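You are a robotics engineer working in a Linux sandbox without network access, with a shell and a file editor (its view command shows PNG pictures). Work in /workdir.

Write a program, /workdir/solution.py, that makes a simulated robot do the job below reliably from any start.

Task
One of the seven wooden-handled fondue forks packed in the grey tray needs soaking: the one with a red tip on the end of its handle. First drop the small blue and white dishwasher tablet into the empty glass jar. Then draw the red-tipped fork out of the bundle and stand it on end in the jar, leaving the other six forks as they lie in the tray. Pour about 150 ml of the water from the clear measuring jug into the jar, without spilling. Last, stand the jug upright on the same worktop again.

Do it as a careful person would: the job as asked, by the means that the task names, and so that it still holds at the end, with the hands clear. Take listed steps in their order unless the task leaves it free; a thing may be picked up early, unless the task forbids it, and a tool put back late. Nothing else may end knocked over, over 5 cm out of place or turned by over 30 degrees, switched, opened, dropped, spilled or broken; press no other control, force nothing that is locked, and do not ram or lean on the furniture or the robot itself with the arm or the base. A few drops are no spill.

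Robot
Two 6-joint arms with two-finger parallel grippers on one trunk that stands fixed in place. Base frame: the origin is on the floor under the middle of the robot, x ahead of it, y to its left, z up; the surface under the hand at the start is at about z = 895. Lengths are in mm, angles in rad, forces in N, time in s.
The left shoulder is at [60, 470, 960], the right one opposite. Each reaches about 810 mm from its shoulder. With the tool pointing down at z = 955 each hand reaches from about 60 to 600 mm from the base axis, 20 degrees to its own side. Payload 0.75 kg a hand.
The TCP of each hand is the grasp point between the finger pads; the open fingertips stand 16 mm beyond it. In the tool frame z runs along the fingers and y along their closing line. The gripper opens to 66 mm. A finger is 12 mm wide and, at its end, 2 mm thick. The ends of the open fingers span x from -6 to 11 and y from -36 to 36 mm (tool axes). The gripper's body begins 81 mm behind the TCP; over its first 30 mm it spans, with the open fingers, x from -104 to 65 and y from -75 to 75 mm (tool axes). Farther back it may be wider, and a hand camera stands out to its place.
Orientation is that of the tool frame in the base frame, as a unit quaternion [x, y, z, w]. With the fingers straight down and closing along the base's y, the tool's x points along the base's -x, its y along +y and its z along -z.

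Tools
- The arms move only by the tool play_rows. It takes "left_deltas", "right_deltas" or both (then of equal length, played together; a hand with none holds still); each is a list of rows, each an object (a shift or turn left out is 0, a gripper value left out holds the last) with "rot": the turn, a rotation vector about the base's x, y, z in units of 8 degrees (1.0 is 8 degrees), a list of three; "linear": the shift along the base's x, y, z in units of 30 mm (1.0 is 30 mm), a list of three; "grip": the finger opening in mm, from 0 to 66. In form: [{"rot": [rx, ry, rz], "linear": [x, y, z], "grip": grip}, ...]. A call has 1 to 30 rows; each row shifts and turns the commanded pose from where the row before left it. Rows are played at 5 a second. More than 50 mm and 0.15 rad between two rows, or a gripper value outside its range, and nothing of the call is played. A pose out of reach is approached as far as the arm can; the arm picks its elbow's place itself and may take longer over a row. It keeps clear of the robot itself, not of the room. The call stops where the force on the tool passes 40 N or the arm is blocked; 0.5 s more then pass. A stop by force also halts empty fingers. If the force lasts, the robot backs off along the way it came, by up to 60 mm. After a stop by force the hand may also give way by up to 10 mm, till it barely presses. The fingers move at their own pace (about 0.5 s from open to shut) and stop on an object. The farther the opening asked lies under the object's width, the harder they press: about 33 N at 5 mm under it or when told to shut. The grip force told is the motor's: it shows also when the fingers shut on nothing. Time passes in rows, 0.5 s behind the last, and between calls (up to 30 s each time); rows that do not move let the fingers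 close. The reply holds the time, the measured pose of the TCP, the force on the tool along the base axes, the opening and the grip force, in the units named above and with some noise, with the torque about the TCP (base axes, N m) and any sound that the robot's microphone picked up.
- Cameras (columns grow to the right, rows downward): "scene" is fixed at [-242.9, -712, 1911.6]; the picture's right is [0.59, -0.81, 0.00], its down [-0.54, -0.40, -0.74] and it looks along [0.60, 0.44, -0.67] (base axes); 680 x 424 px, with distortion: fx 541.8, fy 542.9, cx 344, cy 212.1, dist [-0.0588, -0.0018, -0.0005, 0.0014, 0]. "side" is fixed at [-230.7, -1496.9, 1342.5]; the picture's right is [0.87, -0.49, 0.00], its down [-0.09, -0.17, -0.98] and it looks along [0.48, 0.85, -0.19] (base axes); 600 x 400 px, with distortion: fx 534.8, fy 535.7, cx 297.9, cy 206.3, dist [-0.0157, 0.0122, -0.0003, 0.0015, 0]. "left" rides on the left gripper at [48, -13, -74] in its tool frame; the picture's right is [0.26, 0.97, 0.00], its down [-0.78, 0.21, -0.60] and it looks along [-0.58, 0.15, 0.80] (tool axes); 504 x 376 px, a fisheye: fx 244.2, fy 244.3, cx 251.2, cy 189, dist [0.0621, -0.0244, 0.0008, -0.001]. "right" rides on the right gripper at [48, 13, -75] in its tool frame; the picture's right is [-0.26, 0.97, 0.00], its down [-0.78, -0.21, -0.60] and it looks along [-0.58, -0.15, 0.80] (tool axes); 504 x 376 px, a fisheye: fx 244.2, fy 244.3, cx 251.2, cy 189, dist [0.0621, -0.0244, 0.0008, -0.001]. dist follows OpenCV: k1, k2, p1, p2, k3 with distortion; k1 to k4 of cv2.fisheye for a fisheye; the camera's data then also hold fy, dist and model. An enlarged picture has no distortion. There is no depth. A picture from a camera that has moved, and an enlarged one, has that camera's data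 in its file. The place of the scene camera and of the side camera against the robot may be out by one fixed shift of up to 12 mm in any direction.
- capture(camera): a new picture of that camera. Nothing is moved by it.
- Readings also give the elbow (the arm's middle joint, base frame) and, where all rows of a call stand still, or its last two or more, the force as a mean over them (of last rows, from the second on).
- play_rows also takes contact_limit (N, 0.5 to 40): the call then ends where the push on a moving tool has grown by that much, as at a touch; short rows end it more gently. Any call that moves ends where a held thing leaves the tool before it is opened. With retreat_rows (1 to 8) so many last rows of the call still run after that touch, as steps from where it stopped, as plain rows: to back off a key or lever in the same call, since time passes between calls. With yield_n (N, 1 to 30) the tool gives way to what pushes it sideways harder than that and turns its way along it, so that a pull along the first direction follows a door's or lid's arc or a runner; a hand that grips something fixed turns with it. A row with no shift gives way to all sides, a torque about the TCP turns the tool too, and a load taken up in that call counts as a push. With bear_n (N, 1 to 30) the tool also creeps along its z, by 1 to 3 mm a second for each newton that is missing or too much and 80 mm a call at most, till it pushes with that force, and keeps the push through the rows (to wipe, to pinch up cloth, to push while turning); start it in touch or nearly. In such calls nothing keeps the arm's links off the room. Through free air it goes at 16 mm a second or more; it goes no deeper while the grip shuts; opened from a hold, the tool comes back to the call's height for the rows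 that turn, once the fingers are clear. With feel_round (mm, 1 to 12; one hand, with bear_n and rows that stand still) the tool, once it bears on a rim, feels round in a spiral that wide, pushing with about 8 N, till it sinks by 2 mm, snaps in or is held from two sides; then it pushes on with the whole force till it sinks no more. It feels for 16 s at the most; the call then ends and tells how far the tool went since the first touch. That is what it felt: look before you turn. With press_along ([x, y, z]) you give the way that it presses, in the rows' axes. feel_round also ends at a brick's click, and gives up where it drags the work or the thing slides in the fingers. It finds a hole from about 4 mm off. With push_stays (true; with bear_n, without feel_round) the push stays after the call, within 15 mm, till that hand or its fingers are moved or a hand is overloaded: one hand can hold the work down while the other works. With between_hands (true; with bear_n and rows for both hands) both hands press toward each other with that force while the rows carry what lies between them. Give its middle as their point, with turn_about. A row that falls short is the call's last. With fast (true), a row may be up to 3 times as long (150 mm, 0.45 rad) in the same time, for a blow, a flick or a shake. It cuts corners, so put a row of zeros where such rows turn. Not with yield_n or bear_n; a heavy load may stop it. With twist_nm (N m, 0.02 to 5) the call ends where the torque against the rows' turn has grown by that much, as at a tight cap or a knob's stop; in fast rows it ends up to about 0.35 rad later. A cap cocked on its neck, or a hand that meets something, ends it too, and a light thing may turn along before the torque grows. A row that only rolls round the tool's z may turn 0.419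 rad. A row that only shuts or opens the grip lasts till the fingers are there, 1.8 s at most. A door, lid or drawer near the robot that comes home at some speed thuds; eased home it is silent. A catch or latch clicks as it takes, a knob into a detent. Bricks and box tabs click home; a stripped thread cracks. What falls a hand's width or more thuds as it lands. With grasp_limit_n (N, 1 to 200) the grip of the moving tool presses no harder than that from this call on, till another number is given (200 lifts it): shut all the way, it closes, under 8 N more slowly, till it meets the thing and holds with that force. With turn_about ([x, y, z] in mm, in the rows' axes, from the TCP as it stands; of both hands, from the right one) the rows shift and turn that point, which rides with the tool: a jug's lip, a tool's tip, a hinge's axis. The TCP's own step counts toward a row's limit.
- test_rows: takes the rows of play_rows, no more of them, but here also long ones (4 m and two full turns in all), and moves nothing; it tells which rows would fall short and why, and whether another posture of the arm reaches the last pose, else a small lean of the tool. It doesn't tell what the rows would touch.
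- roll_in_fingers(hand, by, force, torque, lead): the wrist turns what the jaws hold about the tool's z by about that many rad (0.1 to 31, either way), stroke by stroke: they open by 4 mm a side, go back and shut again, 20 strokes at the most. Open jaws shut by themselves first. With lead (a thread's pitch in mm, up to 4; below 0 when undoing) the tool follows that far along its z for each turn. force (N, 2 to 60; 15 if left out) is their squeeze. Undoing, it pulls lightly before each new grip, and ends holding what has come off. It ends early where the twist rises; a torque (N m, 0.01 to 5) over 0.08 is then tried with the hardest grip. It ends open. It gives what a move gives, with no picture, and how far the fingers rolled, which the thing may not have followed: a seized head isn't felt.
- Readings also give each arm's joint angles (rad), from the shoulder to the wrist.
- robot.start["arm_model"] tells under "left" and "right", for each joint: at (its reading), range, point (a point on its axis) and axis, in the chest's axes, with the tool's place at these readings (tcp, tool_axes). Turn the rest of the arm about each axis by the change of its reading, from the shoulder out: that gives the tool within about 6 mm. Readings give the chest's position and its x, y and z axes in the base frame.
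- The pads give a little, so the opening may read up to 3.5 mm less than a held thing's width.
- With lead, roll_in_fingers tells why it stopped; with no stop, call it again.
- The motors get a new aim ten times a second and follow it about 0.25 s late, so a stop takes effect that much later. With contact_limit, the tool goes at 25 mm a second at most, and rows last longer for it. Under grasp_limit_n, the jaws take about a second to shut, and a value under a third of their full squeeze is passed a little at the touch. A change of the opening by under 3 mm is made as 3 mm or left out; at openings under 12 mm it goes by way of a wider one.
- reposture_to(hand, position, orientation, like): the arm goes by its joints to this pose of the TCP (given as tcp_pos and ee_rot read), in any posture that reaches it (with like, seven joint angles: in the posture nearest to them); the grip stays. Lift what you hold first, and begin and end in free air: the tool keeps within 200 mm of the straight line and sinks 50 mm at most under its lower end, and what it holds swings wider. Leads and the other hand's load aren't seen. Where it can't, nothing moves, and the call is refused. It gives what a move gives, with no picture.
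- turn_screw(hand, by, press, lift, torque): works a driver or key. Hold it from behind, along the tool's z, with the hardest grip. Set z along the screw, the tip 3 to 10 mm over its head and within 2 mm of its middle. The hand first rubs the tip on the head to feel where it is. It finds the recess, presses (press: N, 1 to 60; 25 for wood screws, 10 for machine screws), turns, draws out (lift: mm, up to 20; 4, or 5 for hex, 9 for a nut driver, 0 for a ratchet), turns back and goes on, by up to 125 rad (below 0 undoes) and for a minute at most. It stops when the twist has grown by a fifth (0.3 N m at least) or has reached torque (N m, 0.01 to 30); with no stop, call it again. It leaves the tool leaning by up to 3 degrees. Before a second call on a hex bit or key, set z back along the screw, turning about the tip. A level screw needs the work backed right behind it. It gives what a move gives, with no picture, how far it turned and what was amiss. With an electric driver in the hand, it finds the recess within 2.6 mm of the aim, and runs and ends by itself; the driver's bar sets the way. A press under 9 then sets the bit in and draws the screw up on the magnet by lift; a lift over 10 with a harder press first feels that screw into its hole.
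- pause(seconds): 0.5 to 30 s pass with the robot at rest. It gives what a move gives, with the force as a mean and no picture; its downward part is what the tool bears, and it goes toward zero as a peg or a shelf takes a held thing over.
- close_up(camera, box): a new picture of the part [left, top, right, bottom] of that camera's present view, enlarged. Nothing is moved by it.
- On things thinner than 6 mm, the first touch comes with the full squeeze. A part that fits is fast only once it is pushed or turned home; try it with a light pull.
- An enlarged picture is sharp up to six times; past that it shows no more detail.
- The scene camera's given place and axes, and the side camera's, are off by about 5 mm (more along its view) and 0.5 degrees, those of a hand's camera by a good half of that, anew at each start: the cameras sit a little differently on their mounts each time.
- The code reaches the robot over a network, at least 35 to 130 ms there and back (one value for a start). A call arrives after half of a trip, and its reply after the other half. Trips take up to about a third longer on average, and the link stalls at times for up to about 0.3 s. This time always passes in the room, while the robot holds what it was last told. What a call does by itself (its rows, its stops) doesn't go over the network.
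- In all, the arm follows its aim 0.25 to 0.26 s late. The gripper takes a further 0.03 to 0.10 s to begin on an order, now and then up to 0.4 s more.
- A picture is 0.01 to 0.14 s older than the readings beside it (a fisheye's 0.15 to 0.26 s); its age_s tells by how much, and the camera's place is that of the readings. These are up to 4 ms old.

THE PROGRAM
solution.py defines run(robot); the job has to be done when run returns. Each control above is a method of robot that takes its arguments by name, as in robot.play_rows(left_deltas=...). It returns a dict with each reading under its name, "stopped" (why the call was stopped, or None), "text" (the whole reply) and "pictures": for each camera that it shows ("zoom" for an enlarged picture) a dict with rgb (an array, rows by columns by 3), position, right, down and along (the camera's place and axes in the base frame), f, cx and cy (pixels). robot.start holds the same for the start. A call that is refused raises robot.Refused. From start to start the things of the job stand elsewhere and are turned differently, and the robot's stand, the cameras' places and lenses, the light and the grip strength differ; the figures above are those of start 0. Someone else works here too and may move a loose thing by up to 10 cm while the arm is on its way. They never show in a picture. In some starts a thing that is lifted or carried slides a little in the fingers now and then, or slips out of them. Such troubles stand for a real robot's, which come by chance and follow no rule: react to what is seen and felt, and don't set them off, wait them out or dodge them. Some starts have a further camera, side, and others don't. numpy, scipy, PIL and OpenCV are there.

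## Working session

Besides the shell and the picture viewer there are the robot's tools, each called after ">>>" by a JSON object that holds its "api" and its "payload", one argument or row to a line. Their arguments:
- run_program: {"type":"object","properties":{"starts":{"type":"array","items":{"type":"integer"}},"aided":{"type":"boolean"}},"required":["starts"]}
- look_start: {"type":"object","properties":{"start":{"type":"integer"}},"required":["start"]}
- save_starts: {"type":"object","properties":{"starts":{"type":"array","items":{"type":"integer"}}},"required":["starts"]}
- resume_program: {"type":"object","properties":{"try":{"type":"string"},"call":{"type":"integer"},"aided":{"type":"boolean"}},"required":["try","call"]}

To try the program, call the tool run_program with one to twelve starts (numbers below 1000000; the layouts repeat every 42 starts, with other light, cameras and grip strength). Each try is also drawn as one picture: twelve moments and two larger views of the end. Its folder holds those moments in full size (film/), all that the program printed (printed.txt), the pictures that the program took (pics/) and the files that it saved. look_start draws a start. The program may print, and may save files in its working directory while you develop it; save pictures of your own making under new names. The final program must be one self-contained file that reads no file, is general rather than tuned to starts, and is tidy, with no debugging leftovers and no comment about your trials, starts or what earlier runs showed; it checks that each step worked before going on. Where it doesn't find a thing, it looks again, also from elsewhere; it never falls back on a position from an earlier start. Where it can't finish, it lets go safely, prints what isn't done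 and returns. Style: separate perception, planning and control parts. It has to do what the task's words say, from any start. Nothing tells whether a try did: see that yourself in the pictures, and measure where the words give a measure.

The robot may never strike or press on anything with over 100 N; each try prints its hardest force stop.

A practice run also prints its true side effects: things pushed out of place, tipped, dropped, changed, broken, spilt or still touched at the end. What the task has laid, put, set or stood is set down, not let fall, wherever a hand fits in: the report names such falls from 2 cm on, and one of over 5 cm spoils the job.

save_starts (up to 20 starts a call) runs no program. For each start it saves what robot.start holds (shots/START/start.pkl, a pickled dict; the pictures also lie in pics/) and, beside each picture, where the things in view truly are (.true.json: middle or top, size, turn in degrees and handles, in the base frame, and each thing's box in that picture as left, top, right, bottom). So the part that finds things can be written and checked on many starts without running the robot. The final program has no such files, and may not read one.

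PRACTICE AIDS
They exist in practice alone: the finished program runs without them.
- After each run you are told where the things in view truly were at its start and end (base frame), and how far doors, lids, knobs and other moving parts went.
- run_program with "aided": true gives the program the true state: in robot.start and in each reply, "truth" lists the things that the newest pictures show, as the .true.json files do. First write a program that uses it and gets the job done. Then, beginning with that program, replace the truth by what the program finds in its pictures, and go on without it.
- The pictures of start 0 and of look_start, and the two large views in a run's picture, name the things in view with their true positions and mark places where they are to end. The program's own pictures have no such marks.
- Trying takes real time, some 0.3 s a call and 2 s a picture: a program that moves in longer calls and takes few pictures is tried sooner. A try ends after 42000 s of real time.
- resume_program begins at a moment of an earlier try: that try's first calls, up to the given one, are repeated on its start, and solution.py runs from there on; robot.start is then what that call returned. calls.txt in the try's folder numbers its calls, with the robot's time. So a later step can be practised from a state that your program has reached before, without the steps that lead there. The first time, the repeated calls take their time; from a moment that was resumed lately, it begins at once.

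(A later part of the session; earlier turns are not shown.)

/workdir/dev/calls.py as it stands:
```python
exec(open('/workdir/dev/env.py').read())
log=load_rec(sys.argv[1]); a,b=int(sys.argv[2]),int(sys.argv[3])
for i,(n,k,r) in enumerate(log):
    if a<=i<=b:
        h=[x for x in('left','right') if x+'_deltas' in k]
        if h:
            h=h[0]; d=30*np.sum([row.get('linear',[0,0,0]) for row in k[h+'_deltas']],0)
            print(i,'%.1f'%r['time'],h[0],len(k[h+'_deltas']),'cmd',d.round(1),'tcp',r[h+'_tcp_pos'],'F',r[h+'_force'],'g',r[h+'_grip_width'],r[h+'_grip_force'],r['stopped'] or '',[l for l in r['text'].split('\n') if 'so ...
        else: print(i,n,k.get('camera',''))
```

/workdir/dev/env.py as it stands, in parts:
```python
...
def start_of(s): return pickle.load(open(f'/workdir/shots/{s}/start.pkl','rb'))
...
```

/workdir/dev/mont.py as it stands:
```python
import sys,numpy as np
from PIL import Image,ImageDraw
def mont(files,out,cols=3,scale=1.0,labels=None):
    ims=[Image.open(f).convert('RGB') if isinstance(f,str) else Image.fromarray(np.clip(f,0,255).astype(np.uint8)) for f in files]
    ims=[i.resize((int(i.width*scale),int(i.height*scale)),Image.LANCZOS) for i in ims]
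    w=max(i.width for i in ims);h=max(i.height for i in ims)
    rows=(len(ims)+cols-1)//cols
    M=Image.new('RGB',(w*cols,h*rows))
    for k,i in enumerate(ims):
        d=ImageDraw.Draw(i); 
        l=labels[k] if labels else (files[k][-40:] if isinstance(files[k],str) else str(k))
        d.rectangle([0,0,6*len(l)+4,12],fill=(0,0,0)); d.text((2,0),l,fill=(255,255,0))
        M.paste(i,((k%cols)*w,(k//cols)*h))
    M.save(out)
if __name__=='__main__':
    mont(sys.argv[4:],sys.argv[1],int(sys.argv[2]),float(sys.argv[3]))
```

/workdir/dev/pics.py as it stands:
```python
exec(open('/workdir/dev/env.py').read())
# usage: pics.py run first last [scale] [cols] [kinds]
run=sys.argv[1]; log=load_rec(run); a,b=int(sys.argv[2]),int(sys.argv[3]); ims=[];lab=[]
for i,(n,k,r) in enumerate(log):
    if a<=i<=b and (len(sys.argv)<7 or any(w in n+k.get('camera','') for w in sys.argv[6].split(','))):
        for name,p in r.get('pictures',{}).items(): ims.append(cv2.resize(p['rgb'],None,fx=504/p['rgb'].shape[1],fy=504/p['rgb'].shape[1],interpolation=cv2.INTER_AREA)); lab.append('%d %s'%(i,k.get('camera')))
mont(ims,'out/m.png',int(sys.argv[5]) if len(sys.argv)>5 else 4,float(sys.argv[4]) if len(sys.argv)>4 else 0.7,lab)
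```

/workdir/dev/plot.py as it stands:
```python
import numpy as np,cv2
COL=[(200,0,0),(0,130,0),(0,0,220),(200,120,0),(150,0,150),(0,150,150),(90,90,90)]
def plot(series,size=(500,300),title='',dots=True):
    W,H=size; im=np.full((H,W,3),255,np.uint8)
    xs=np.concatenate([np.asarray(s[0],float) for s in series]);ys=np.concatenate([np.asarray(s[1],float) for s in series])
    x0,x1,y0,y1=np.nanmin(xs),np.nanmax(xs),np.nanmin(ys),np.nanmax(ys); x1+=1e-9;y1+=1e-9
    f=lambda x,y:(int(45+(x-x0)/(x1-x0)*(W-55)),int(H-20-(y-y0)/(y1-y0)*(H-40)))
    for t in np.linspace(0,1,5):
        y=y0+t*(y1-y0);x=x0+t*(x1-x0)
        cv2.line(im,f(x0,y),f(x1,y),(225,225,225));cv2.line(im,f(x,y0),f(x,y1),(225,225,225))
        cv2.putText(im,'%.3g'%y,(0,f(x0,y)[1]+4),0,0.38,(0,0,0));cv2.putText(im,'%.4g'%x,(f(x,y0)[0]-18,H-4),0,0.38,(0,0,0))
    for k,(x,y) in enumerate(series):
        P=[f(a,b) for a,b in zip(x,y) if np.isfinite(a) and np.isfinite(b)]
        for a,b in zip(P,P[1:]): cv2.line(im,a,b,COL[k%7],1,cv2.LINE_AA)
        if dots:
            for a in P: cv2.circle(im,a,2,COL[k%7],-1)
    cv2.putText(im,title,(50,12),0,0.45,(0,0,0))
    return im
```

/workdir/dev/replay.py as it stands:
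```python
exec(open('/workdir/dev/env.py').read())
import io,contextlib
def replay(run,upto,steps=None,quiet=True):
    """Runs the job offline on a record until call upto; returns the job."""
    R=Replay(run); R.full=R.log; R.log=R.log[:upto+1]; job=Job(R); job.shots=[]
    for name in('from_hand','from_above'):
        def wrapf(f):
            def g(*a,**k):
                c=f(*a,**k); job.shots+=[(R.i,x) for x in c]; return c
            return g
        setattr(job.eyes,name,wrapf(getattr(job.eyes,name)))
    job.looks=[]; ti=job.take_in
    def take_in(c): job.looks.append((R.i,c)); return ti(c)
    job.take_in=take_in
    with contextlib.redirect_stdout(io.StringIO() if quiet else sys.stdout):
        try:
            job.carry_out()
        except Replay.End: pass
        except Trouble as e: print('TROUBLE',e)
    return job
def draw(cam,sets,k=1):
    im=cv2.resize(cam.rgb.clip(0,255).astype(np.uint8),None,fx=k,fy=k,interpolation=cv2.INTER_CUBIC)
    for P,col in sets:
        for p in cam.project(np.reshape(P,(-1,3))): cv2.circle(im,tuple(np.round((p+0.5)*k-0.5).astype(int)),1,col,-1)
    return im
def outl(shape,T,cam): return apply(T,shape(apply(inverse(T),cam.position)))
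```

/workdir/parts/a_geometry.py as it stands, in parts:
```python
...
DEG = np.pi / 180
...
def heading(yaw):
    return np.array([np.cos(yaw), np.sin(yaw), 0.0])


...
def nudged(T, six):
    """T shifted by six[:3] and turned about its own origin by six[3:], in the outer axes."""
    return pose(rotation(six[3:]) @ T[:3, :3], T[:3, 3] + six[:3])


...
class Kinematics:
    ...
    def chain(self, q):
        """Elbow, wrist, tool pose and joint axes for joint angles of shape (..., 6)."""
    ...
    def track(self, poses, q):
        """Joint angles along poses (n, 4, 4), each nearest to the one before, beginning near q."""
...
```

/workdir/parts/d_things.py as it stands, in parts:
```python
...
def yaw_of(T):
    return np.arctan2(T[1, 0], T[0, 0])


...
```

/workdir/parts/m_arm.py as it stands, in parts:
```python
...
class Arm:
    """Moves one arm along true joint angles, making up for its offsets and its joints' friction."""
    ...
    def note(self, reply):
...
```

```bash
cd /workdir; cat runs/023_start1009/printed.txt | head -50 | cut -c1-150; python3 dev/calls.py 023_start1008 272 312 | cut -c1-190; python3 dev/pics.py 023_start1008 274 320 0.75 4
```

```text
      tablet shares [0.04, 0.04, 0.0, 0.0, 0.0, 0.0, 0.46, 0.0, 0.0, 0.0]
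      standing votes 0.0 12
      levels [46.7, 45.4, 46.5, 46.8, 47.8]
   found [[393.0, 10.0], [371.0, -113.0], [501.0, 23.0], [627.0, -235.0]] -118 in jar False False water 224
== drop_tablet [25]
   tablet right 26.0 [3.5 2.6]
   tablet right 26.0 [ 0.3 -0.3]
      refind [(1.07, [-0.3, -1.2]), (1.07, [-0.3, -1.2])]
      refind [(1.08, [-0.1, -0.2]), (1.08, [-0.1, -0.2])]
      tablet shares [0.71, 0.71, 0.54, 0.75, 0.62, 0.71, 0.79, 0.92, 0.62, 0.83, 0.88]
      standing votes 0.0 13
      levels [46.8, 45.4, 46.5, 46.3, 48.0]
   found [None, [371.0, -113.0], [501.0, 23.0], [627.0, -235.0]] -117 in jar True False water 223
== stand_fork [98]
   fork shut right 95 [-0.   0.1  0.5] 0.7
   held [[1.8, -0.1, -1.8], [1.3, 1.3, -1.8]]
      refind [(1.34, [0.7, -0.0])]
   down [ 3.6 -1.6  3. ] prongs [-13.   17.3  12.4]
      tablet shares [0.71, 0.71, 0.17, 0.75, 0.71, 0.71, 0.58, 0.88, 0.67, 0.92, 0.83]
      standing votes 6.94 13
      levels [46.9, 46.1, 46.5, 46.3, 47.3, 47.0]
   found [None, [697.0, 56.0], [501.0, 23.0], [627.0, -236.0]] -117 in jar True True water 225
== fill_jar [186]
   restage right [-25. -39. 128.] [ 597. -236.] -80
   jug right 1.26 [1.3 0.8 0.5]
   jug right 1.24 [-0.2 -0.1 -0.8]
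   jug right 1.02 [-1.1 -0.1  0.2]
   put down [ 597. -236.] -80 6.0
      tablet shares [0.71, 0.75, 0.42, 0.75, 0.62, 0.67, 0.79, 0.88, 0.67, 0.83]
      standing votes 5.95 12
      levels [46.8, 46.0, 46.2, 46.4, 45.9]
   found [None, [698.0, 55.0], [501.0, 23.0], [609.0, -218.0]] -59 in jar True True water 222
== fill_jar [250]
   pour right [-85.   6.  92.] 330
   jug right 0.87 [ 1.1 -2.5 -2.4]
   jug right 0.78 [-0.7 -0.5 -3.2]
   jug right 0.77 [ 1.7 -3.   0.9]
      refind [(1.16, [-0.2, -0.7])]
   held 0.81 [-2.8  2.4 -0.8 -2.6  2.5  3.2] tilt 31.5
   held 0.62 [  3.5 -10.3  -2.2  -4.   -0.6   0.6] tilt 49.1
   held 0.65 [  0.3 -24.6  -0.5 -13.3   0.8  -1.3] tilt 60.3
      refind [(1.14, [-0.0, 0.1])]
   water 222 ready 58.6 end 79.6 [308]
   read tilt 79.3 lip [-6.5  0.5 28.7]
   held 0.66 [ 0.7 14.2  1.8  6.2  1.1  3.2] tilt 80.8
While pouring the water: the right hand has lost what it held.
   at [326]
Traceback (most recent call last):
  File "solution.py", line 2066, in carry_out
    step()
272 capture right
273 close_up right
274 555.1 r 6 cmd [  5.2 -12.2  17.1] tcp [540.0, -207.8, 1074.9] F [4.2, 5.3, 0.4] g 29.7 0.1  
275 556.1 r 2 cmd [  1.7  -0.4 -24.8] tcp [539.5, -210.6, 1064.2] F [2.9, 4.0, 5.7] g 29.7 0.1  
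276 557.2 r 2 cmd [7.3 2.2 4.3] tcp [544.8, -208.6, 1066.5] F [-14.2, -10.3, -4.9] g 29.7 0.0  
277 559.0 r 6 cmd [  4.5  -2.7 -15.3] tcp [550.8, -209.3, 1056.8] F [0.3, 1.8, 7.0] g 29.7 0.1  
278 560.8 r 6 cmd [ 9.1 -1.2 -4.3] tcp [558.9, -211.3, 1048.7] F [-7.6, -4.4, 0.5] g 29.7 0.1  
279 pause 
280 capture right
281 close_up right
282 563.8 r 2 cmd [ 0.4 -2.1 -4.5] tcp [560.1, -213.3, 1044.2] F [-12.5, -9.9, -4.0] g 29.7 0.0  
283 565.6 r 6 cmd [ 8.2  1.  -9.1] tcp [568.6, -213.2, 1033.0] F [-10.5, -5.8, 0.4] g 29.7 0.0  
284 567.4 r 6 cmd [ 7.  -1.2 -9.2] tcp [573.5, -214.5, 1024.3] F [-15.4, -9.9, -3.4] g 29.7 0.0  
285 568.4 r 2 cmd [ 2.4 -0.3  0. ] tcp [578.2, -214.9, 1025.4] F [-0.5, 1.1, 3.7] g 29.7 0.1  
286 569.4 r 2 cmd [-7.8 -1.3 10.8] tcp [575.6, -216.8, 1020.7] F [15.5, 9.6, 0.6] g 29.7 0.1  
287 570.4 r 2 cmd [1.6 3.  8.4] tcp [574.7, -214.0, 1021.7] F [6.5, 3.3, -4.1] g 29.7 0.0  
288 571.4 r 2 cmd [ 2.  -3.9  3. ] tcp [575.0, -214.4, 1022.9] F [4.6, 3.7, -5.3] g 29.7 0.0  
289 pause 
290 capture right
291 close_up right
292 574.8 r 2 cmd [0 0 0] tcp [575.6, -214.9, 1024.5] F [17.5, 13.8, 1.7] g 4.2 32.9  
293 577.4 r 10 cmd [-2.4 -0.9 29.4] tcp [574.4, -215.4, 1045.0] F [1.3, 0.5, -11.3] g 4.2 32.9  
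294 580.0 r 10 cmd [ 0.2  2.9 42.3] tcp [574.1, -215.4, 1112.2] F [-9.3, -8.5, -7.3] g 4.2 33.2  
295 583.4 r 13 cmd [-24.3 131.5  -6.2] tcp [551.4, -83.7, 1104.7] F [-15.7, -13.8, -11.7] g 4.2 32.7  
296 586.0 r 10 cmd [ -4.3  -2.3 -41.4] tcp [548.6, -84.5, 1036.9] F [23.0, 18.7, 2.1] g 4.2 33.2  
297 587.0 r 2 cmd [-0.8  0.6 -5.1] tcp [547.3, -83.8, 1032.3] F [22.5, 19.5, 1.6] g 4.2 33.1  
298 588.1 r 2 cmd [  2.7   1.9 -24.6] tcp [547.3, -84.5, 1028.3] F [7.2, 4.9, 0.0] g 4.2 32.7  
299 589.1 r 2 cmd [ 0.9  1.1 -5. ] tcp [547.5, -84.3, 1024.2] F [9.3, 7.7, 2.9] g 4.2 33.0  
300 590.2 r 2 cmd [ 0.5  0.9 -5. ] tcp [548.2, -84.2, 1024.5] F [-3.0, -3.8, -0.3] g 4.2 33.0  
301 591.2 r 2 cmd [-0.5  1.4 -5.1] tcp [547.0, -82.0, 1023.0] F [1.5, 1.0, 3.6] g 4.2 33.0  
302 592.2 r 2 cmd [ 3.9 -3.3 -0.4] tcp [547.3, -82.8, 1019.8] F [-15.2, -11.0, -6.6] g 4.2 32.7  
303 593.2 r 2 cmd [-0.1 -1.1 -7.3] tcp [548.9, -83.4, 1019.3] F [6.1, 5.7, 11.2] g 4.2 33.4  
304 594.2 r 2 cmd [-0.4  1.2  2.1] tcp [548.9, -82.8, 1019.3] F [-16.6, -12.7, -5.6] g 4.2 32.9  
305 595.2 r 2 cmd [-2.6 -1.8 -7.6] tcp [549.2, -83.2, 1019.3] F [3.8, 4.6, 8.2] g 4.2 33.2  
306 596.2 r 2 cmd [-1.2  0.  -2.3] tcp [548.7, -83.3, 1019.2] F [-5.0, -4.7, 1.4] g 4.2 32.7  
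307 597.3 r 2 cmd [-1.   2.4 -1.3] tcp [548.7, -83.4, 1019.2] F [7.9, 5.1, 11.5] g 4.2 33.5  
308 599.1 r 6 cmd [ 0.2 -0.1 11.2] tcp [546.3, -84.6, 1019.3] F [-15.3, -14.2, -6.5] g 4.2 32.8  
309 601.1 r 2 cmd [0 0 0] tcp [546.5, -84.7, 1019.1] F [8.3, 7.3, 4.6] g 30.1 0.1  
310 603.1 r 7 cmd [-10.   -7.2   7.1] tcp [539.5, -89.1, 1012.5] F [19.0, 15.3, 6.7] g 30.1 0.0  
311 605.2 r 7 cmd [  8.2   5.8 -12.2] tcp [542.3, -85.6, 1013.3] F [-15.3, -11.8, -3.1] g 30.1 0.1  
312 609.2 r 17 cmd [ -17.6 -430.6   97.2] tcp [531.1, -514.4, 1100.4] F [19.6, -0.4, 5.0] g 66.1 0.1  
```

View /workdir/runs/023_start1008/film.png

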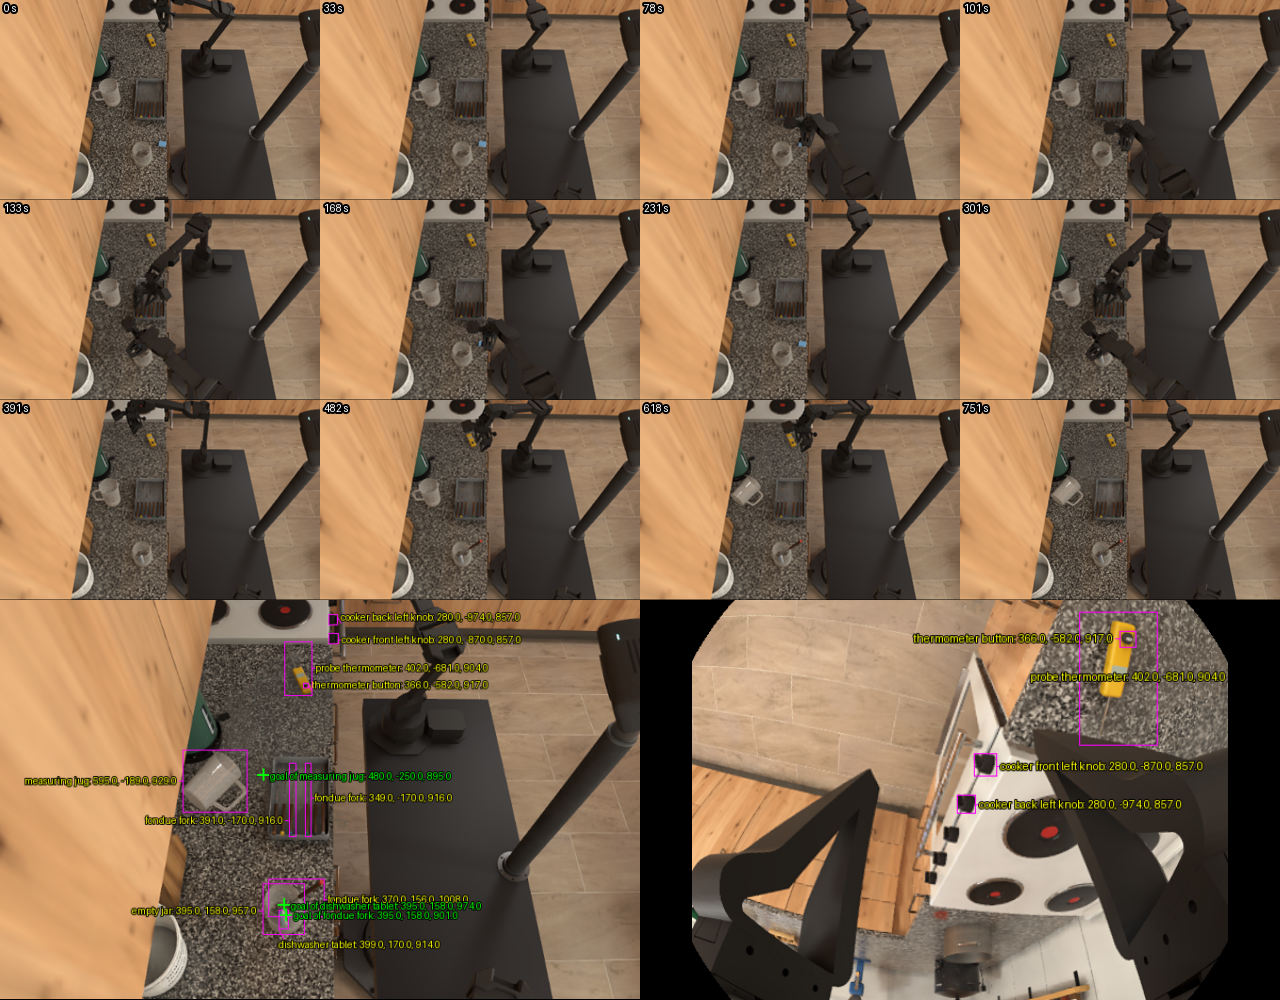

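```bash
cd /workdir && python3 dev/calls.py 023_start1009 205 224 | cut -c1-150;  python3 dev/calls.py 023_start1009 308 326 | cut -c1-150; python3 dev/pics.py 023_start1009 251 326 0.62 5 close_up
```

```text
205 418.3 r 10 cmd [ 4.9 -1.  41.4] tcp [606.4, -200.3, 1113.0] F [-20.4, -8.8, -13.7] g 3.7 32.6  
206 421.6 r 12 cmd [-53.  -20.9   0.4] tcp [554.4, -222.1, 1115.5] F [-16.6, -3.3, -9.6] g 3.7 33.5  
207 424.2 r 10 cmd [ -2.8   1.5 -46.3] tcp [556.5, -221.8, 1050.3] F [25.1, 5.6, 1.6] g 3.7 33.1  
208 425.3 r 2 cmd [-1.1 -0.8 -5.2] tcp [554.6, -222.0, 1044.5] F [26.2, 6.2, -0.6] g 3.7 32.8  
209 426.3 r 2 cmd [  4.9  -2.  -21.3] tcp [554.9, -222.1, 1037.7] F [12.7, 3.3, 1.6] g 3.7 33.0  
210 427.3 r 2 cmd [ 1.1 -0.5 -5. ] tcp [556.2, -223.2, 1033.1] F [14.3, 3.8, 3.4] g 3.7 33.4  
211 428.4 r 2 cmd [-0.1  0.5 -5. ] tcp [556.4, -223.2, 1033.1] F [3.0, -0.2, 1.7] g 3.7 32.8  
212 429.4 r 2 cmd [-1.3  2.6 -5. ] tcp [555.8, -222.7, 1032.8] F [10.5, 0.6, 8.6] g 3.7 33.4  
213 430.5 r 2 cmd [ 1.3  0.  -1.2] tcp [555.2, -222.0, 1032.6] F [-12.8, -4.2, -1.5] g 3.7 32.5  
214 432.3 r 6 cmd [-0.5 -0.1 14.5] tcp [553.5, -222.7, 1039.4] F [-19.0, -4.4, -9.1] g 3.7 33.3  
215 433.5 r 2 cmd [0 0 0] tcp [555.0, -221.7, 1044.9] F [-12.5, -2.2, -5.0] g 29.9 0.4  
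216 435.5 r 7 cmd [ -2.1 -12.   12.2] tcp [554.3, -230.9, 1045.3] F [-2.8, 0.8, -6.6] g 29.8 0.1  
217 437.4 r 6 cmd [-1.6  4.   8.8] tcp [555.8, -229.4, 1049.2] F [19.8, 4.0, 1.5] g 29.8 0.1  
218 439.2 r 6 cmd [  2.3   8.2 -10.1] tcp [556.6, -222.2, 1048.8] F [10.7, 2.5, 4.1] g 29.8 0.0  
219 445.4 r 27 cmd [-390.  -469.5  124.7] tcp [166.8, -694.5, 1185.1] F [6.4, -9.5, 8.1] g 65.8 0.0  
220 close_up scene
221 close_up scene
222 close_up scene
223 close_up scene
224 450.1 r 17 cmd [154.1 363.5 -30. ] tcp [316.7, -327.3, 1159.9] F [-2.7, -1.6, 3.9] g 65.8 0.1  
308 605.4 r 13 cmd [ 45.8 -19.5   0.9] tcp [439.4, 58.6, 1178.2] F [-11.8, -15.1, -9.0] g 3.5 33.1  
309 pause 
310 pause 
311 capture left
312 close_up left
313 612.5 r 9 cmd [-42.2  28.  -44.1] tcp [399.2, 84.9, 1139.5] F [-1.7, -5.9, 0.8] g 3.5 33.3  
314 616.8 r 18 cmd [-73.3  44.1 -81.4] tcp [324.9, 129.7, 1058.5] F [1.7, -0.7, 3.1] g 3.5 32.3  
315 pause 
316 capture left
317 close_up left
318 623.3 l 20 cmd [-125.3  347.2  116.8] tcp [379.0, 563.8, 1179.7] F [11.8, 5.8, 7.9] g 65.9 0.1  
319 628.0 l 20 cmd [-207.4  129.9   -9.8] tcp [169.5, 695.9, 1172.9] F [6.4, 8.8, 7.9] g 65.9 0.2  
320 635.4 r 24 cmd [ -27.  -128.1  186. ] tcp [300.9, 11.2, 1227.2] F [5.9, 16.8, 6.1] g 3.5 33.1  
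321 640.8 r 24 cmd [ 248.8 -243.8 -154.4] tcp [544.3, -242.2, 1087.8] F [-16.6, -0.2, -2.9] g 2.6 33.0  
322 643.5 r 10 cmd [  1.6   1.2 -77.5] tcp [546.8, -239.5, 1034.8] F [-8.4, 0.3, 13.6] g 2.6 33.1  
323 644.6 r 2 cmd [ 2.2 -5.1  2.7] tcp [546.7, -240.2, 1033.9] F [-10.9, 1.7, 11.2] g 2.6 33.1  
324 645.6 r 2 cmd [-1.2 -3.6 -6.5] tcp [546.9, -241.5, 1033.8] F [7.0, 3.0, 18.3] g 2.6 33.0  
325 646.6 r 2 cmd [-0.1 -1.3 -4.3] tcp [546.8, -242.7, 1033.5] F [7.0, 5.1, 20.2] g 2.4 33.3  
326 pause 
```

View /workdir/out/m.png

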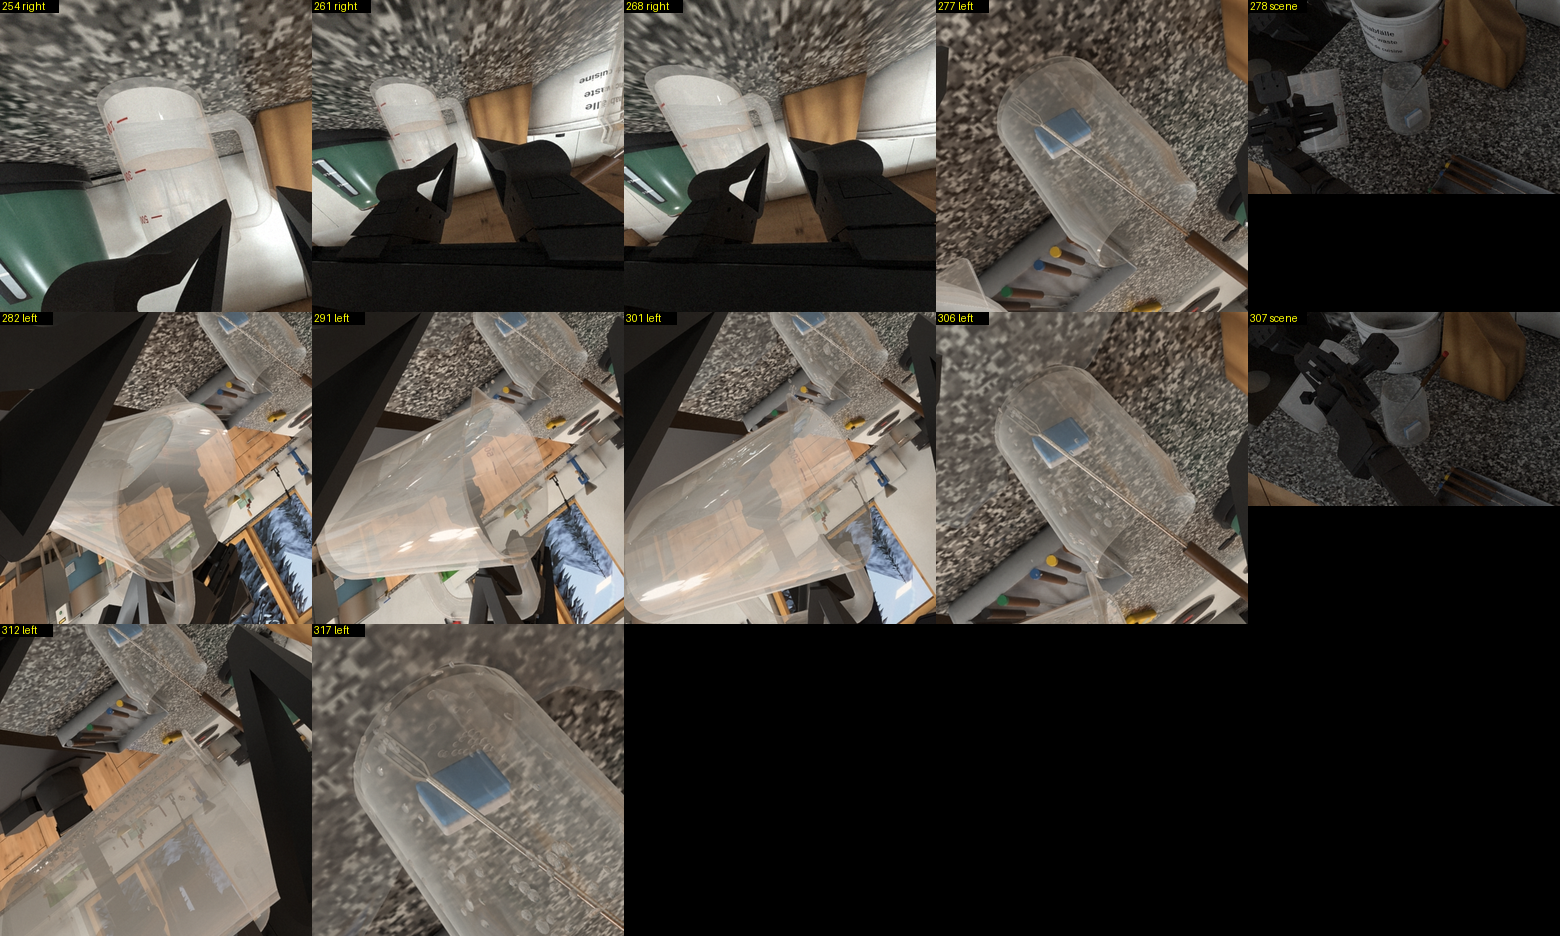

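```bash
cd /workdir && python3 dev/calls.py 023_start1009 255 276 | cut -c1-150; cat > dev/t1.py <<'E'
exec(open('/workdir/dev/replay.py').read())
import copy
seen=[]
ft=fit_thing
def fit_thing(shape,T,cams,*a,**k):
    r=ft(shape,T,cams,*a,**k)
    if shape is jug_outline and len(cams)==2: seen.append((T,r,cams))
    return r
job=replay('023_start1009',283); ims=[]
for T,(S,e),cams in seen[-4:]:
    c=cams[1]; ims.append(draw(c,[(outl(jug_outline,T,c),(0,0,255)),(outl(jug_outline,S,c),(0,255,0))]))
    print(c.rgb.shape,S[:3,3],yaw_of(S)/DEG)
mont(ims,'out/m.png',2,1.0,['']*4)
E
python3 dev/t1.py
```

```text
255 531.1 r 6 cmd [ 7.1  9.2 12. ] tcp [512.8, -162.5, 1003.1] F [-8.4, -11.2, 1.9] g 29.8 0.1  
256 532.9 r 6 cmd [12.   2.  -4.4] tcp [524.0, -158.9, 998.6] F [-10.6, -8.6, 1.8] g 29.8 0.1  
257 534.7 r 6 cmd [11.3  0.6 -3.9] tcp [534.9, -157.2, 994.2] F [-11.3, -8.8, 2.1] g 29.8 0.1  
258 536.6 r 6 cmd [10.   0.4 -2.9] tcp [544.3, -156.8, 990.6] F [-10.9, -9.2, 3.3] g 29.8 0.1  
259 pause 
260 capture right
261 close_up right
262 539.1 r 2 cmd [2.9 4.  0.2] tcp [548.5, -155.1, 991.4] F [-9.3, -12.0, 0.7] g 29.8 0.1  
263 540.9 r 6 cmd [12.2  1.9 -4.4] tcp [559.9, -151.1, 987.4] F [-11.4, -9.3, 2.2] g 29.8 0.1  
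264 542.8 r 6 cmd [11.1 -0.4 -4.4] tcp [570.4, -152.2, 982.3] F [-10.5, -9.1, 3.3] g 29.8 0.0  
265 543.8 r 2 cmd [ 6.3 -0.2 -1.3] tcp [577.4, -152.1, 980.5] F [-12.0, -11.1, 1.9] g 29.8 0.0  
266 pause 
267 capture right
268 close_up right
269 546.5 r 2 cmd [0 0 0] tcp [577.9, -152.0, 980.8] F [-7.1, -6.6, 3.3] g 7.5 33.3  
270 549.1 r 10 cmd [-2.3  0.8 51.6] tcp [578.0, -151.2, 997.9] F [2.9, 2.4, -13.1] g 6.9 32.6  
271 551.8 r 10 cmd [-5.7 -1.8 69.2] tcp [575.7, -149.7, 1066.1] F [5.2, 1.6, -11.2] g 4.5 33.1  
272 557.8 r 25 cmd [-246.2  277.9  -21.4] tcp [323.5, 125.7, 1071.4] F [-5.3, -19.6, -4.3] g 3.8 33.6  
273 562.9 l 19 cmd [ 257.7 -148.3  -11. ] tcp [420.4, 542.3, 1168.9] F [-0.6, 0.7, 5.5] g 65.9 0.1  
274 567.3 l 19 cmd [  77.1 -326.8  -98.4] tcp [499.3, 216.1, 1068.9] F [1.9, 0.1, 6.1] g 65.9 0.0  
275 pause 
276 capture left
(504, 504, 3) [ 609.69 -220.48  895.  ] -61.18642955003713
(504, 504, 3) [ 609.04 -221.01  895.  ] -64.4467182793935
(504, 504, 3) [ 610.72 -224.04  895.  ] -63.50760315314086
(504, 504, 3) [370.83 101.68 990.05] -26.81014115767807
```

View /workdir/out/m.png

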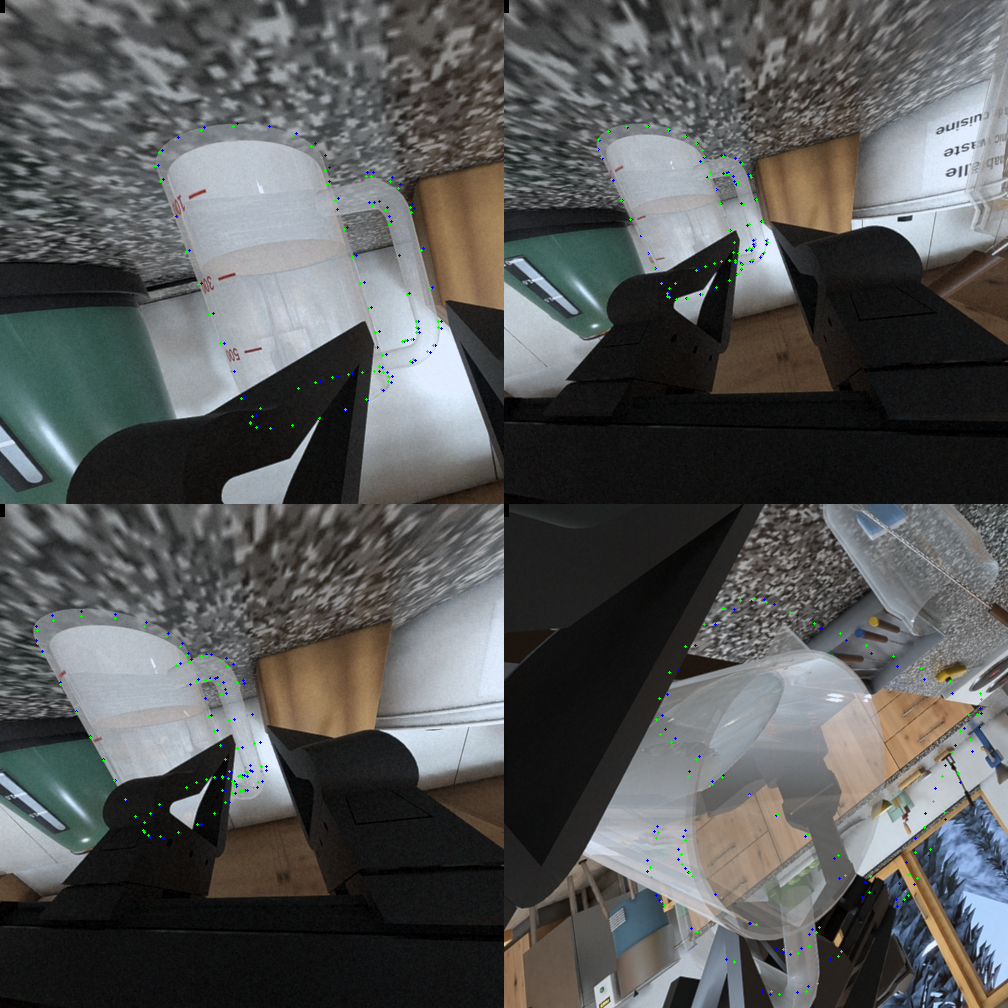

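```bash
cd /workdir && cat > dev/t_band.py <<'E'
exec(open('/workdir/dev/env.py').read())
# joint-space data of all recorded moves -> out/band.pkl
runs=sys.argv[1:]
D=[]
for run in runs:
    log=pickle.load(open(f'/workdir/runs/{run}/rec.pkl','rb')); st=log[0][2]
    for h in('left','right'):
        class R: start=dict(st,pictures=start_of(0)['pictures'])
        a=Arm(R,h); C=a.read.copy(); K=a.nominal; qc0=a.q_read.copy(); q0=a.q_read.copy()
        for i,(n,k,r) in enumerate(log[1:],1):
            if h+'_deltas' not in k: continue
            qs=[qc0]
            for row in k[h+'_deltas']:
                C=nudged(C,np.r_[30*np.array(row.get('linear',[0,0,0])),8*DEG*np.array(row.get('rot',[0,0,0]))]); qs.append(K.track(C[None],qs[-1])[0])
            a.note(dict(r,stopped=None))
            if r['stopped']: C=a.read.copy(); qc0=q0=a.q_read.copy(); continue
            q=a.q_read.copy(); elbow,wrist,T,axes=K.chain(q); piv=np.array([K.shoulder]*2+[elbow]+[wrist]*3)
            J=np.r_[np.cross(axes,T[:3,3]-piv).T/1000,axes.T]; tau=J.T@np.r_[r[h+'_force'],r[h+'_moment']]
            rad=lambda p:(p-K.shoulder)@heading(q[0])
            D.append(dict(run=run,h=h,i=i,q=q,q0=q0,qs=np.array(qs),lead=qs[-1]-q,tau=tau,geo=np.array([rad(elbow),rad(wrist),rad(T[:3,3])]),held=r[h+'_grip_force']>5,w=r[h+'_grip_width'],axes=axes,T=T,wrist=wrist))
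            qc0,q0=qs[-1],q
pickle.dump(D,open('out/band.pkl','wb')); print(len(D))
E
python3 dev/t_band.py 020_start500 020_start501 021_start5 022_start5 022_start500 023_start1008 023_start1009 023_start1010 023_start501
cat > dev/t1.py <<'E'
exec(open('/workdir/dev/env.py').read())
D=pickle.load(open('out/band.pkl','rb'))
g=lambda k,S:np.array([d[k] for d in S])
for run,h in sorted({(d['run'],d['h']) for d in D}):
    S=[d for d in D if d['run']==run and d['h']==h]
    if len(S)<45: continue
    lead,tau,geo=g('lead',S)/DEG,g('tau',S),g('geo',S)/1000; out=run[-9:]+h[0]+' %3d'%len(S)
    for j in range(6):
        hand=np.einsum('nk,nk->n',np.cross(g('axes',S)[:,j],g('T',S)[:,:3,3]-g('wrist',S)),np.tile(Z,(len(S),1)))/1000
        A=np.c_[tau[:,j],np.ones(len(S)),geo[:,0]*(j==1),(geo[:,1]-geo[:,0])*(j in(1,2)),hand*(j>0)]
        c=np.linalg.lstsq(A,lead[:,j],rcond=None)[0]; res=lead[:,j]-A@c
        out+=' |%.2f %.2f'%(c[0],c[1])+(' %s'%c[2:].round(1) if j in(1,2) else '')+' s%.2f'%res.std()
    print(out)
E
python3 dev/t1.py
```

```text
1068
22_start5r 115 |0.01 0.01 s0.26 |-0.26 0.74 [-0.2 -3.6  2.5] s0.73 |-0.12 0.53 [ 0.  -2.6  1.2] s0.30 |-0.09 -0.09 s0.57 |0.02 -0.14 s0.39 |-3.55 0.16 s0.62
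_start500l 154 |-0.03 0.06 s0.26 |-0.19 -2.28 [-2.1  5.7 -1.6] s0.85 |-0.12 2.46 [-0.  -7.5  2.8] s0.54 |0.09 -0.00 s0.85 |0.02 -0.35 s0.60 |-2.48 0.33 s0.95
_start500r  64 |-0.02 -0.09 s0.27 |-0.26 -0.88 [0.3 2.4 2.8] s0.76 |-0.09 5.04 [  0.  -17.8   4.9] s0.32 |0.59 -0.16 s0.55 |-0.04 -0.07 s0.37 |-1.93 -0.06 s0.59
start1008l  95 |-0.11 0.04 s0.34 |-0.11 9.98 [  4.3 -39.3 -17.8] s0.73 |-0.16 2.64 [  0.  -10.9   1. ] s0.43 |-0.39 -0.17 s0.30 |0.10 0.01 s0.41 |-0.93 0.17 s0.46
start1008r 107 |-0.03 -0.21 s0.30 |-0.20 2.48 [-0.8 -8.6  3.7] s0.84 |-0.08 9.32 [  0.  -35.1  -1.5] s0.59 |-0.05 0.05 s0.38 |-0.02 0.11 s0.46 |-1.86 -0.30 s0.59
start1009r 142 |-0.06 -0.24 s0.29 |-0.24 2.18 [ 0.8 -7.3  6.8] s0.87 |-0.11 -0.59 [ 0.  -1.2 -3.4] s0.58 |-0.70 0.36 s0.80 |0.03 -0.00 s0.67 |0.28 -0.24 s0.82
start1010r 157 |-0.05 0.13 s0.51 |-0.25 -0.74 [ 3.   1.  -2.2] s0.81 |-0.12 4.51 [ -0.  -16.7   4.7] s0.65 |-0.33 -0.34 s0.62 |0.03 -0.57 s0.71 |-2.50 0.13 s0.65
```

```bash
cd /workdir && cat > dev/t1.py <<'E'
exec(open('/workdir/dev/env.py').read())
D=pickle.load(open('out/band.pkl','rb'))
S=[d for d in D if d['run']=='023_start1008' and d['h']=='right']
np.set_printoptions(formatter={'float':lambda x:'%6.2f'%x},linewidth=200)
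for d in S[-52:-8]: print(d['i'],'dq',((d['q']-d['q0'])/DEG).clip(-9,9),'lead',d['lead']/DEG,'tau',d['tau'][:3])
E
python3 dev/t1.py; sed -n 1,40p dev/t_model4.py | head -30
```

```text
236 dq [ -9.00  -9.00   2.11  -9.00   9.00   9.00] lead [  0.10  -1.39  -0.78  -0.76   0.47   0.37] tau [ -1.72   1.37  -2.97]
237 dq [ -9.00  -9.00  -0.35  -9.00   9.00   9.00] lead [  0.72  -0.83  -0.86  -0.52   0.59   0.92] tau [ -0.14   1.82   0.95]
244 dq [  9.00   2.83   0.37  -4.55  -9.00   9.00] lead [ -0.09   0.73  -0.58   0.10   0.11  -0.30] tau [ -0.51  -0.61   0.47]
247 dq [ -6.74   0.71   3.75  -0.88  -9.00  -5.63] lead [ -0.62   0.46  -0.38   0.28   0.14  -1.04] tau [  0.41  -2.41  -2.53]
250 dq [  9.00   9.00  -9.00  -9.00   9.00   9.00] lead [ -0.33   0.19  -1.12   0.28   0.50  -0.40] tau [ -1.51   2.30   5.72]
253 dq [ -9.00   3.06  -2.79   9.00   6.77  -9.00] lead [ -0.12   0.56  -1.77  -0.41   1.07  -0.26] tau [  0.92   2.38   5.76]
256 dq [ -9.00  -9.00   9.00  -8.15   7.71   9.00] lead [  0.24  -0.51  -0.34  -0.41   0.59   0.40] tau [  0.59  -0.05  -3.84]
270 dq [  9.00   9.00  -9.00  -9.00  -9.00   9.00] lead [ -0.29   0.47  -1.88   0.51   0.31  -0.98] tau [ -2.09   0.08   3.65]
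274 dq [ -1.59  -0.00  -1.02   1.27  -0.65  -2.47] lead [ -0.55  -1.36  -1.09   0.75   0.06  -1.05] tau [  1.16   0.87  -0.80]
275 dq [ -0.26   0.06   1.67  -0.02  -0.84   0.15] lead [ -0.38   0.24  -1.19   0.39   0.36  -0.66] tau [  0.95  -2.19  -2.56]
276 dq [ -0.12   0.67  -1.12  -0.40  -0.39   0.50] lead [ -0.60   0.32  -1.65   0.71   0.12  -1.03] tau [ -1.44   1.05   4.84]
277 dq [ -0.65   0.99   0.21   0.25  -1.33  -0.42] lead [ -0.73   0.31  -0.87   0.98   0.16  -1.20] tau [  0.52  -3.36  -2.56]
278 dq [ -0.83   1.15  -0.25   0.10  -1.27  -0.06] lead [ -0.68   0.31  -1.44   0.91   0.26  -1.08] tau [ -0.44  -0.74   1.57]
282 dq [ -0.26   0.34   0.18   0.04  -0.07   0.64] lead [ -0.42   0.39  -1.49   0.27   0.75  -0.63] tau [ -1.52   0.57   3.94]
283 dq [ -0.52   1.55  -0.15  -0.64  -1.61   0.51] lead [ -0.38   0.23  -1.64   0.51   0.77  -0.99] tau [ -0.49  -0.75   2.28]
284 dq [ -0.41   1.32  -0.62  -0.02  -0.11  -0.18] lead [ -0.68   0.24  -1.55   0.96  -0.05  -1.44] tau [ -1.33   0.97   4.82]
285 dq [ -0.43   0.14  -0.18  -0.01  -1.13  -0.05] lead [ -0.54   0.11  -1.29   1.15   0.28  -1.59] tau [  0.46  -1.76  -1.14]
286 dq [ -0.02  -0.03   0.63   0.24   0.34  -0.31] lead [ -0.15  -1.74  -0.95   1.10   0.65  -1.43] tau [  1.23   0.40  -3.93]
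287 dq [  0.24   0.01  -0.22   0.21   0.05   0.09] lead [ -0.22  -1.89  -1.73   0.84   0.56  -1.11] tau [  0.02   2.79   0.28]
288 dq [  0.01  -0.00  -0.15  -0.19   0.17   0.11] lead [ -0.55  -2.13  -1.53   0.52   0.27  -1.10] tau [  0.72   3.39   0.97]
292 dq [ -0.04  -0.15   0.07  -0.24  -0.19  -0.04] lead [ -0.51  -1.98  -1.60   0.76   0.46  -1.07] tau [  2.45   0.83  -4.32]
293 dq [ -0.07  -0.04  -4.24   1.94   4.26  -3.41] lead [ -0.43  -2.41  -2.34   0.62   0.80  -1.22] tau [  0.12   6.28   3.88]
294 dq [  0.21   0.91  -9.00   1.83   9.00  -6.31] lead [ -0.26  -0.18  -1.89   0.57   0.50  -0.91] tau [ -1.94   2.23   3.90]
295 dq [  3.31   5.46  -8.54   9.00  -9.00  -9.00] lead [ -0.17  -0.18  -2.02   0.52   1.13  -0.76] tau [ -0.72   4.06   6.28]
296 dq [  0.06  -2.21   9.00  -0.65  -9.00   0.70] lead [ -0.13  -2.95  -1.27   0.36   0.43  -0.11] tau [  0.24   1.45  -4.99]
297 dq [ -0.01  -0.77   2.52   0.29  -2.71   0.03] lead [ -0.09  -2.89  -1.32   0.08   0.58   0.40] tau [  0.82   1.65  -5.01]
298 dq [  0.02   0.01   0.71  -0.34  -0.57   0.99] lead [ -0.08  -0.99  -1.29   0.12   0.47  -0.03] tau [ -0.45   0.86  -1.17]
299 dq [ -0.02  -0.02   0.89  -0.00  -1.07  -0.68] lead [ -0.05  -0.65  -1.76   0.11   0.79   0.06] tau [  0.10  -0.60  -2.86]
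300 dq [  0.07   0.04  -0.02  -0.47  -0.17   0.62] lead [ -0.08  -0.32  -1.47   0.52   0.50   0.08] tau [ -0.69   0.37   1.42]
301 dq [  0.03  -0.04   0.42   0.75  -0.66   0.06] lead [ -0.15   0.09  -1.71   0.42   0.95  -0.45] tau [ -0.16  -1.71  -1.42]
302 dq [ -0.01   0.28  -0.06  -0.23   0.28  -0.54] lead [ -0.44   0.23  -2.37   0.04   1.24  -0.15] tau [  0.54   2.64   5.69]
303 dq [ -0.02  -0.02   0.33  -0.58  -0.68   1.02] lead [ -0.47   0.37  -1.66   0.47   1.19  -0.62] tau [  0.44  -5.36  -5.09]
304 dq [ -0.00   0.17  -0.34   0.22   0.30  -0.74] lead [ -0.50   0.39  -2.13   0.91   1.66  -0.81] tau [  0.23   1.92   5.66]
305 dq [ -0.08  -0.03   0.07   0.15  -0.09  -0.02] lead [ -0.44   0.41  -1.17   0.96   1.79  -0.75] tau [  0.80  -4.56  -4.29]
306 dq [ -0.01   0.09  -0.28   0.20   0.51  -0.09] lead [ -0.37   0.38  -0.73   0.83   1.45  -0.60] tau [ -0.30  -2.04  -0.17]
307 dq [ -0.01  -0.01   0.02   0.01  -0.01  -0.01] lead [ -0.05   0.37  -0.32   0.45   0.74  -0.19] tau [ -0.63  -6.23  -6.11]
308 dq [  0.11   0.06  -0.56  -0.05   1.60   0.00] lead [ -0.16   0.21  -1.74   0.61   1.19  -0.36] tau [ -0.97   2.27   5.82]
309 dq [  0.05  -0.00   0.07  -0.31  -0.11   0.03] lead [ -0.21   0.21  -1.81   0.92   1.30  -0.40] tau [  0.31  -1.73  -3.38]
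310 dq [ -0.09  -0.71   1.69   0.86   0.79   0.18] lead [ -0.01  -1.62  -0.95   0.01   1.17  -0.27] tau [  0.06  -2.34  -6.75]
311 dq [  0.12   0.53  -0.73  -0.20  -0.56   0.26] lead [ -0.23   0.31  -1.94   0.23   0.97  -0.59] tau [  0.16   1.27   5.15]
312 dq [ -9.00  -9.00   9.00   1.93   9.00  -5.64] lead [ -0.17  -0.93  -2.02   0.06   1.54  -0.40] tau [  0.69  -0.01  -5.21]
313 dq [ -9.00  -9.00   9.00   2.42   9.00  -8.08] lead [  0.49  -0.60  -0.54  -0.08   0.96   0.34] tau [  0.25   0.14  -3.93]
317 dq [  9.00   2.96   2.21  -5.02  -9.00   9.00] lead [ -0.48   0.68  -0.67   0.33   0.08  -0.55] tau [ -0.38  -0.92   0.36]
320 dq [ -7.17   0.97   2.45  -0.56  -9.00  -6.07] lead [ -0.54   0.51  -0.43   0.35   0.31  -1.00] tau [  0.46  -2.04  -1.85]
src=open('/workdir/dev/t_model.py').read(); exec(src[:src.index('SP=np.r_')])
G=np.array([1.85,-.22,.05,-.54,.43,0])
def fix(pl,s): P=pl.copy(); d=(pl-offs(s))[:,:2]-[450,0]; P[:,:2]+=G[:2]+d@(G[2:6].reshape(2,2)*0.01); return P
def m_jb(K,q,n): return shifted(K.forward(q+n[:6]*.03),n[6:9]*8)
def m_baserot(K,q,n): return nudged(K.forward(q),np.r_[n[:3]*4,n[3:6]*.04])
def m_baserot_tool(K,q,n): return nudged(K.forward(q),np.r_[n[:3]*4,n[3:6]*.04])@pose(rotation(n[6:9]*.03))
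def m_baserot_j(K,q,n): return nudged(K.forward(q+np.r_[n[6:9]*.01,0,0,0]),np.r_[n[:3]*4,n[3:6]*.04])
def m_ori(K,q,n): return pose(K.forward(q+n[:6]*.03)[:3,:3],K.forward(q)[:3,3]+n[6:9]*4)
def m_two(K,q,n): return pose(K.forward(q+n[:6]*.03)[:3,:3],K.forward(q+np.r_[n[6:11]*.01,0])[:3,3])
def m_toolrot(K,q,n): return shifted(K.forward(q+np.r_[n[6:9]*.01,0,0,0])@pose(rotation(n[3:6]*.04)),n[:3]*4)
def m_basepose(K,q,n): T=K.forward(q+n[:6]*.03); return shifted(turned(T,n[9:12]*.02,K.shoulder),n[6:9]*8)
models=dict(jb=(m_jb,9),baserot=(m_baserot,6),br_tool=(m_baserot_tool,9),br_j=(m_baserot_j,9),ori=(m_ori,9),two=(m_two,11),toolrot=(m_toolrot,9),basepose=(m_basepose,12))
print(list(models)); A=[]
for s in D:
    for h in('right','left'):
        rows=[(q,px[::3],fix(pl[::3],s),cam_of(c),T) for hh,q,px,pl,T,c in D[s]['rows'] if hh==h]; line=[]
        for name,(m,k) in models.items():
            def f(n):
                M=nudged(D[s]['told'][h],np.r_[n[:3]*3,n[3:6]*.005])
                return np.concatenate([(c.project(P,m(KIN[h],q,n[6:])@M)-px).ravel() for q,px,P,c,T in rows]+[n*0.1])
            r=optimize.least_squares(f,np.zeros(6+k)); line.append(np.sqrt(np.mean(r.fun[:-6-k]**2)))
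        print(s,h[0],np.array(line)); A.append(line)
print(np.mean(A,0).round(3).tolist())
```

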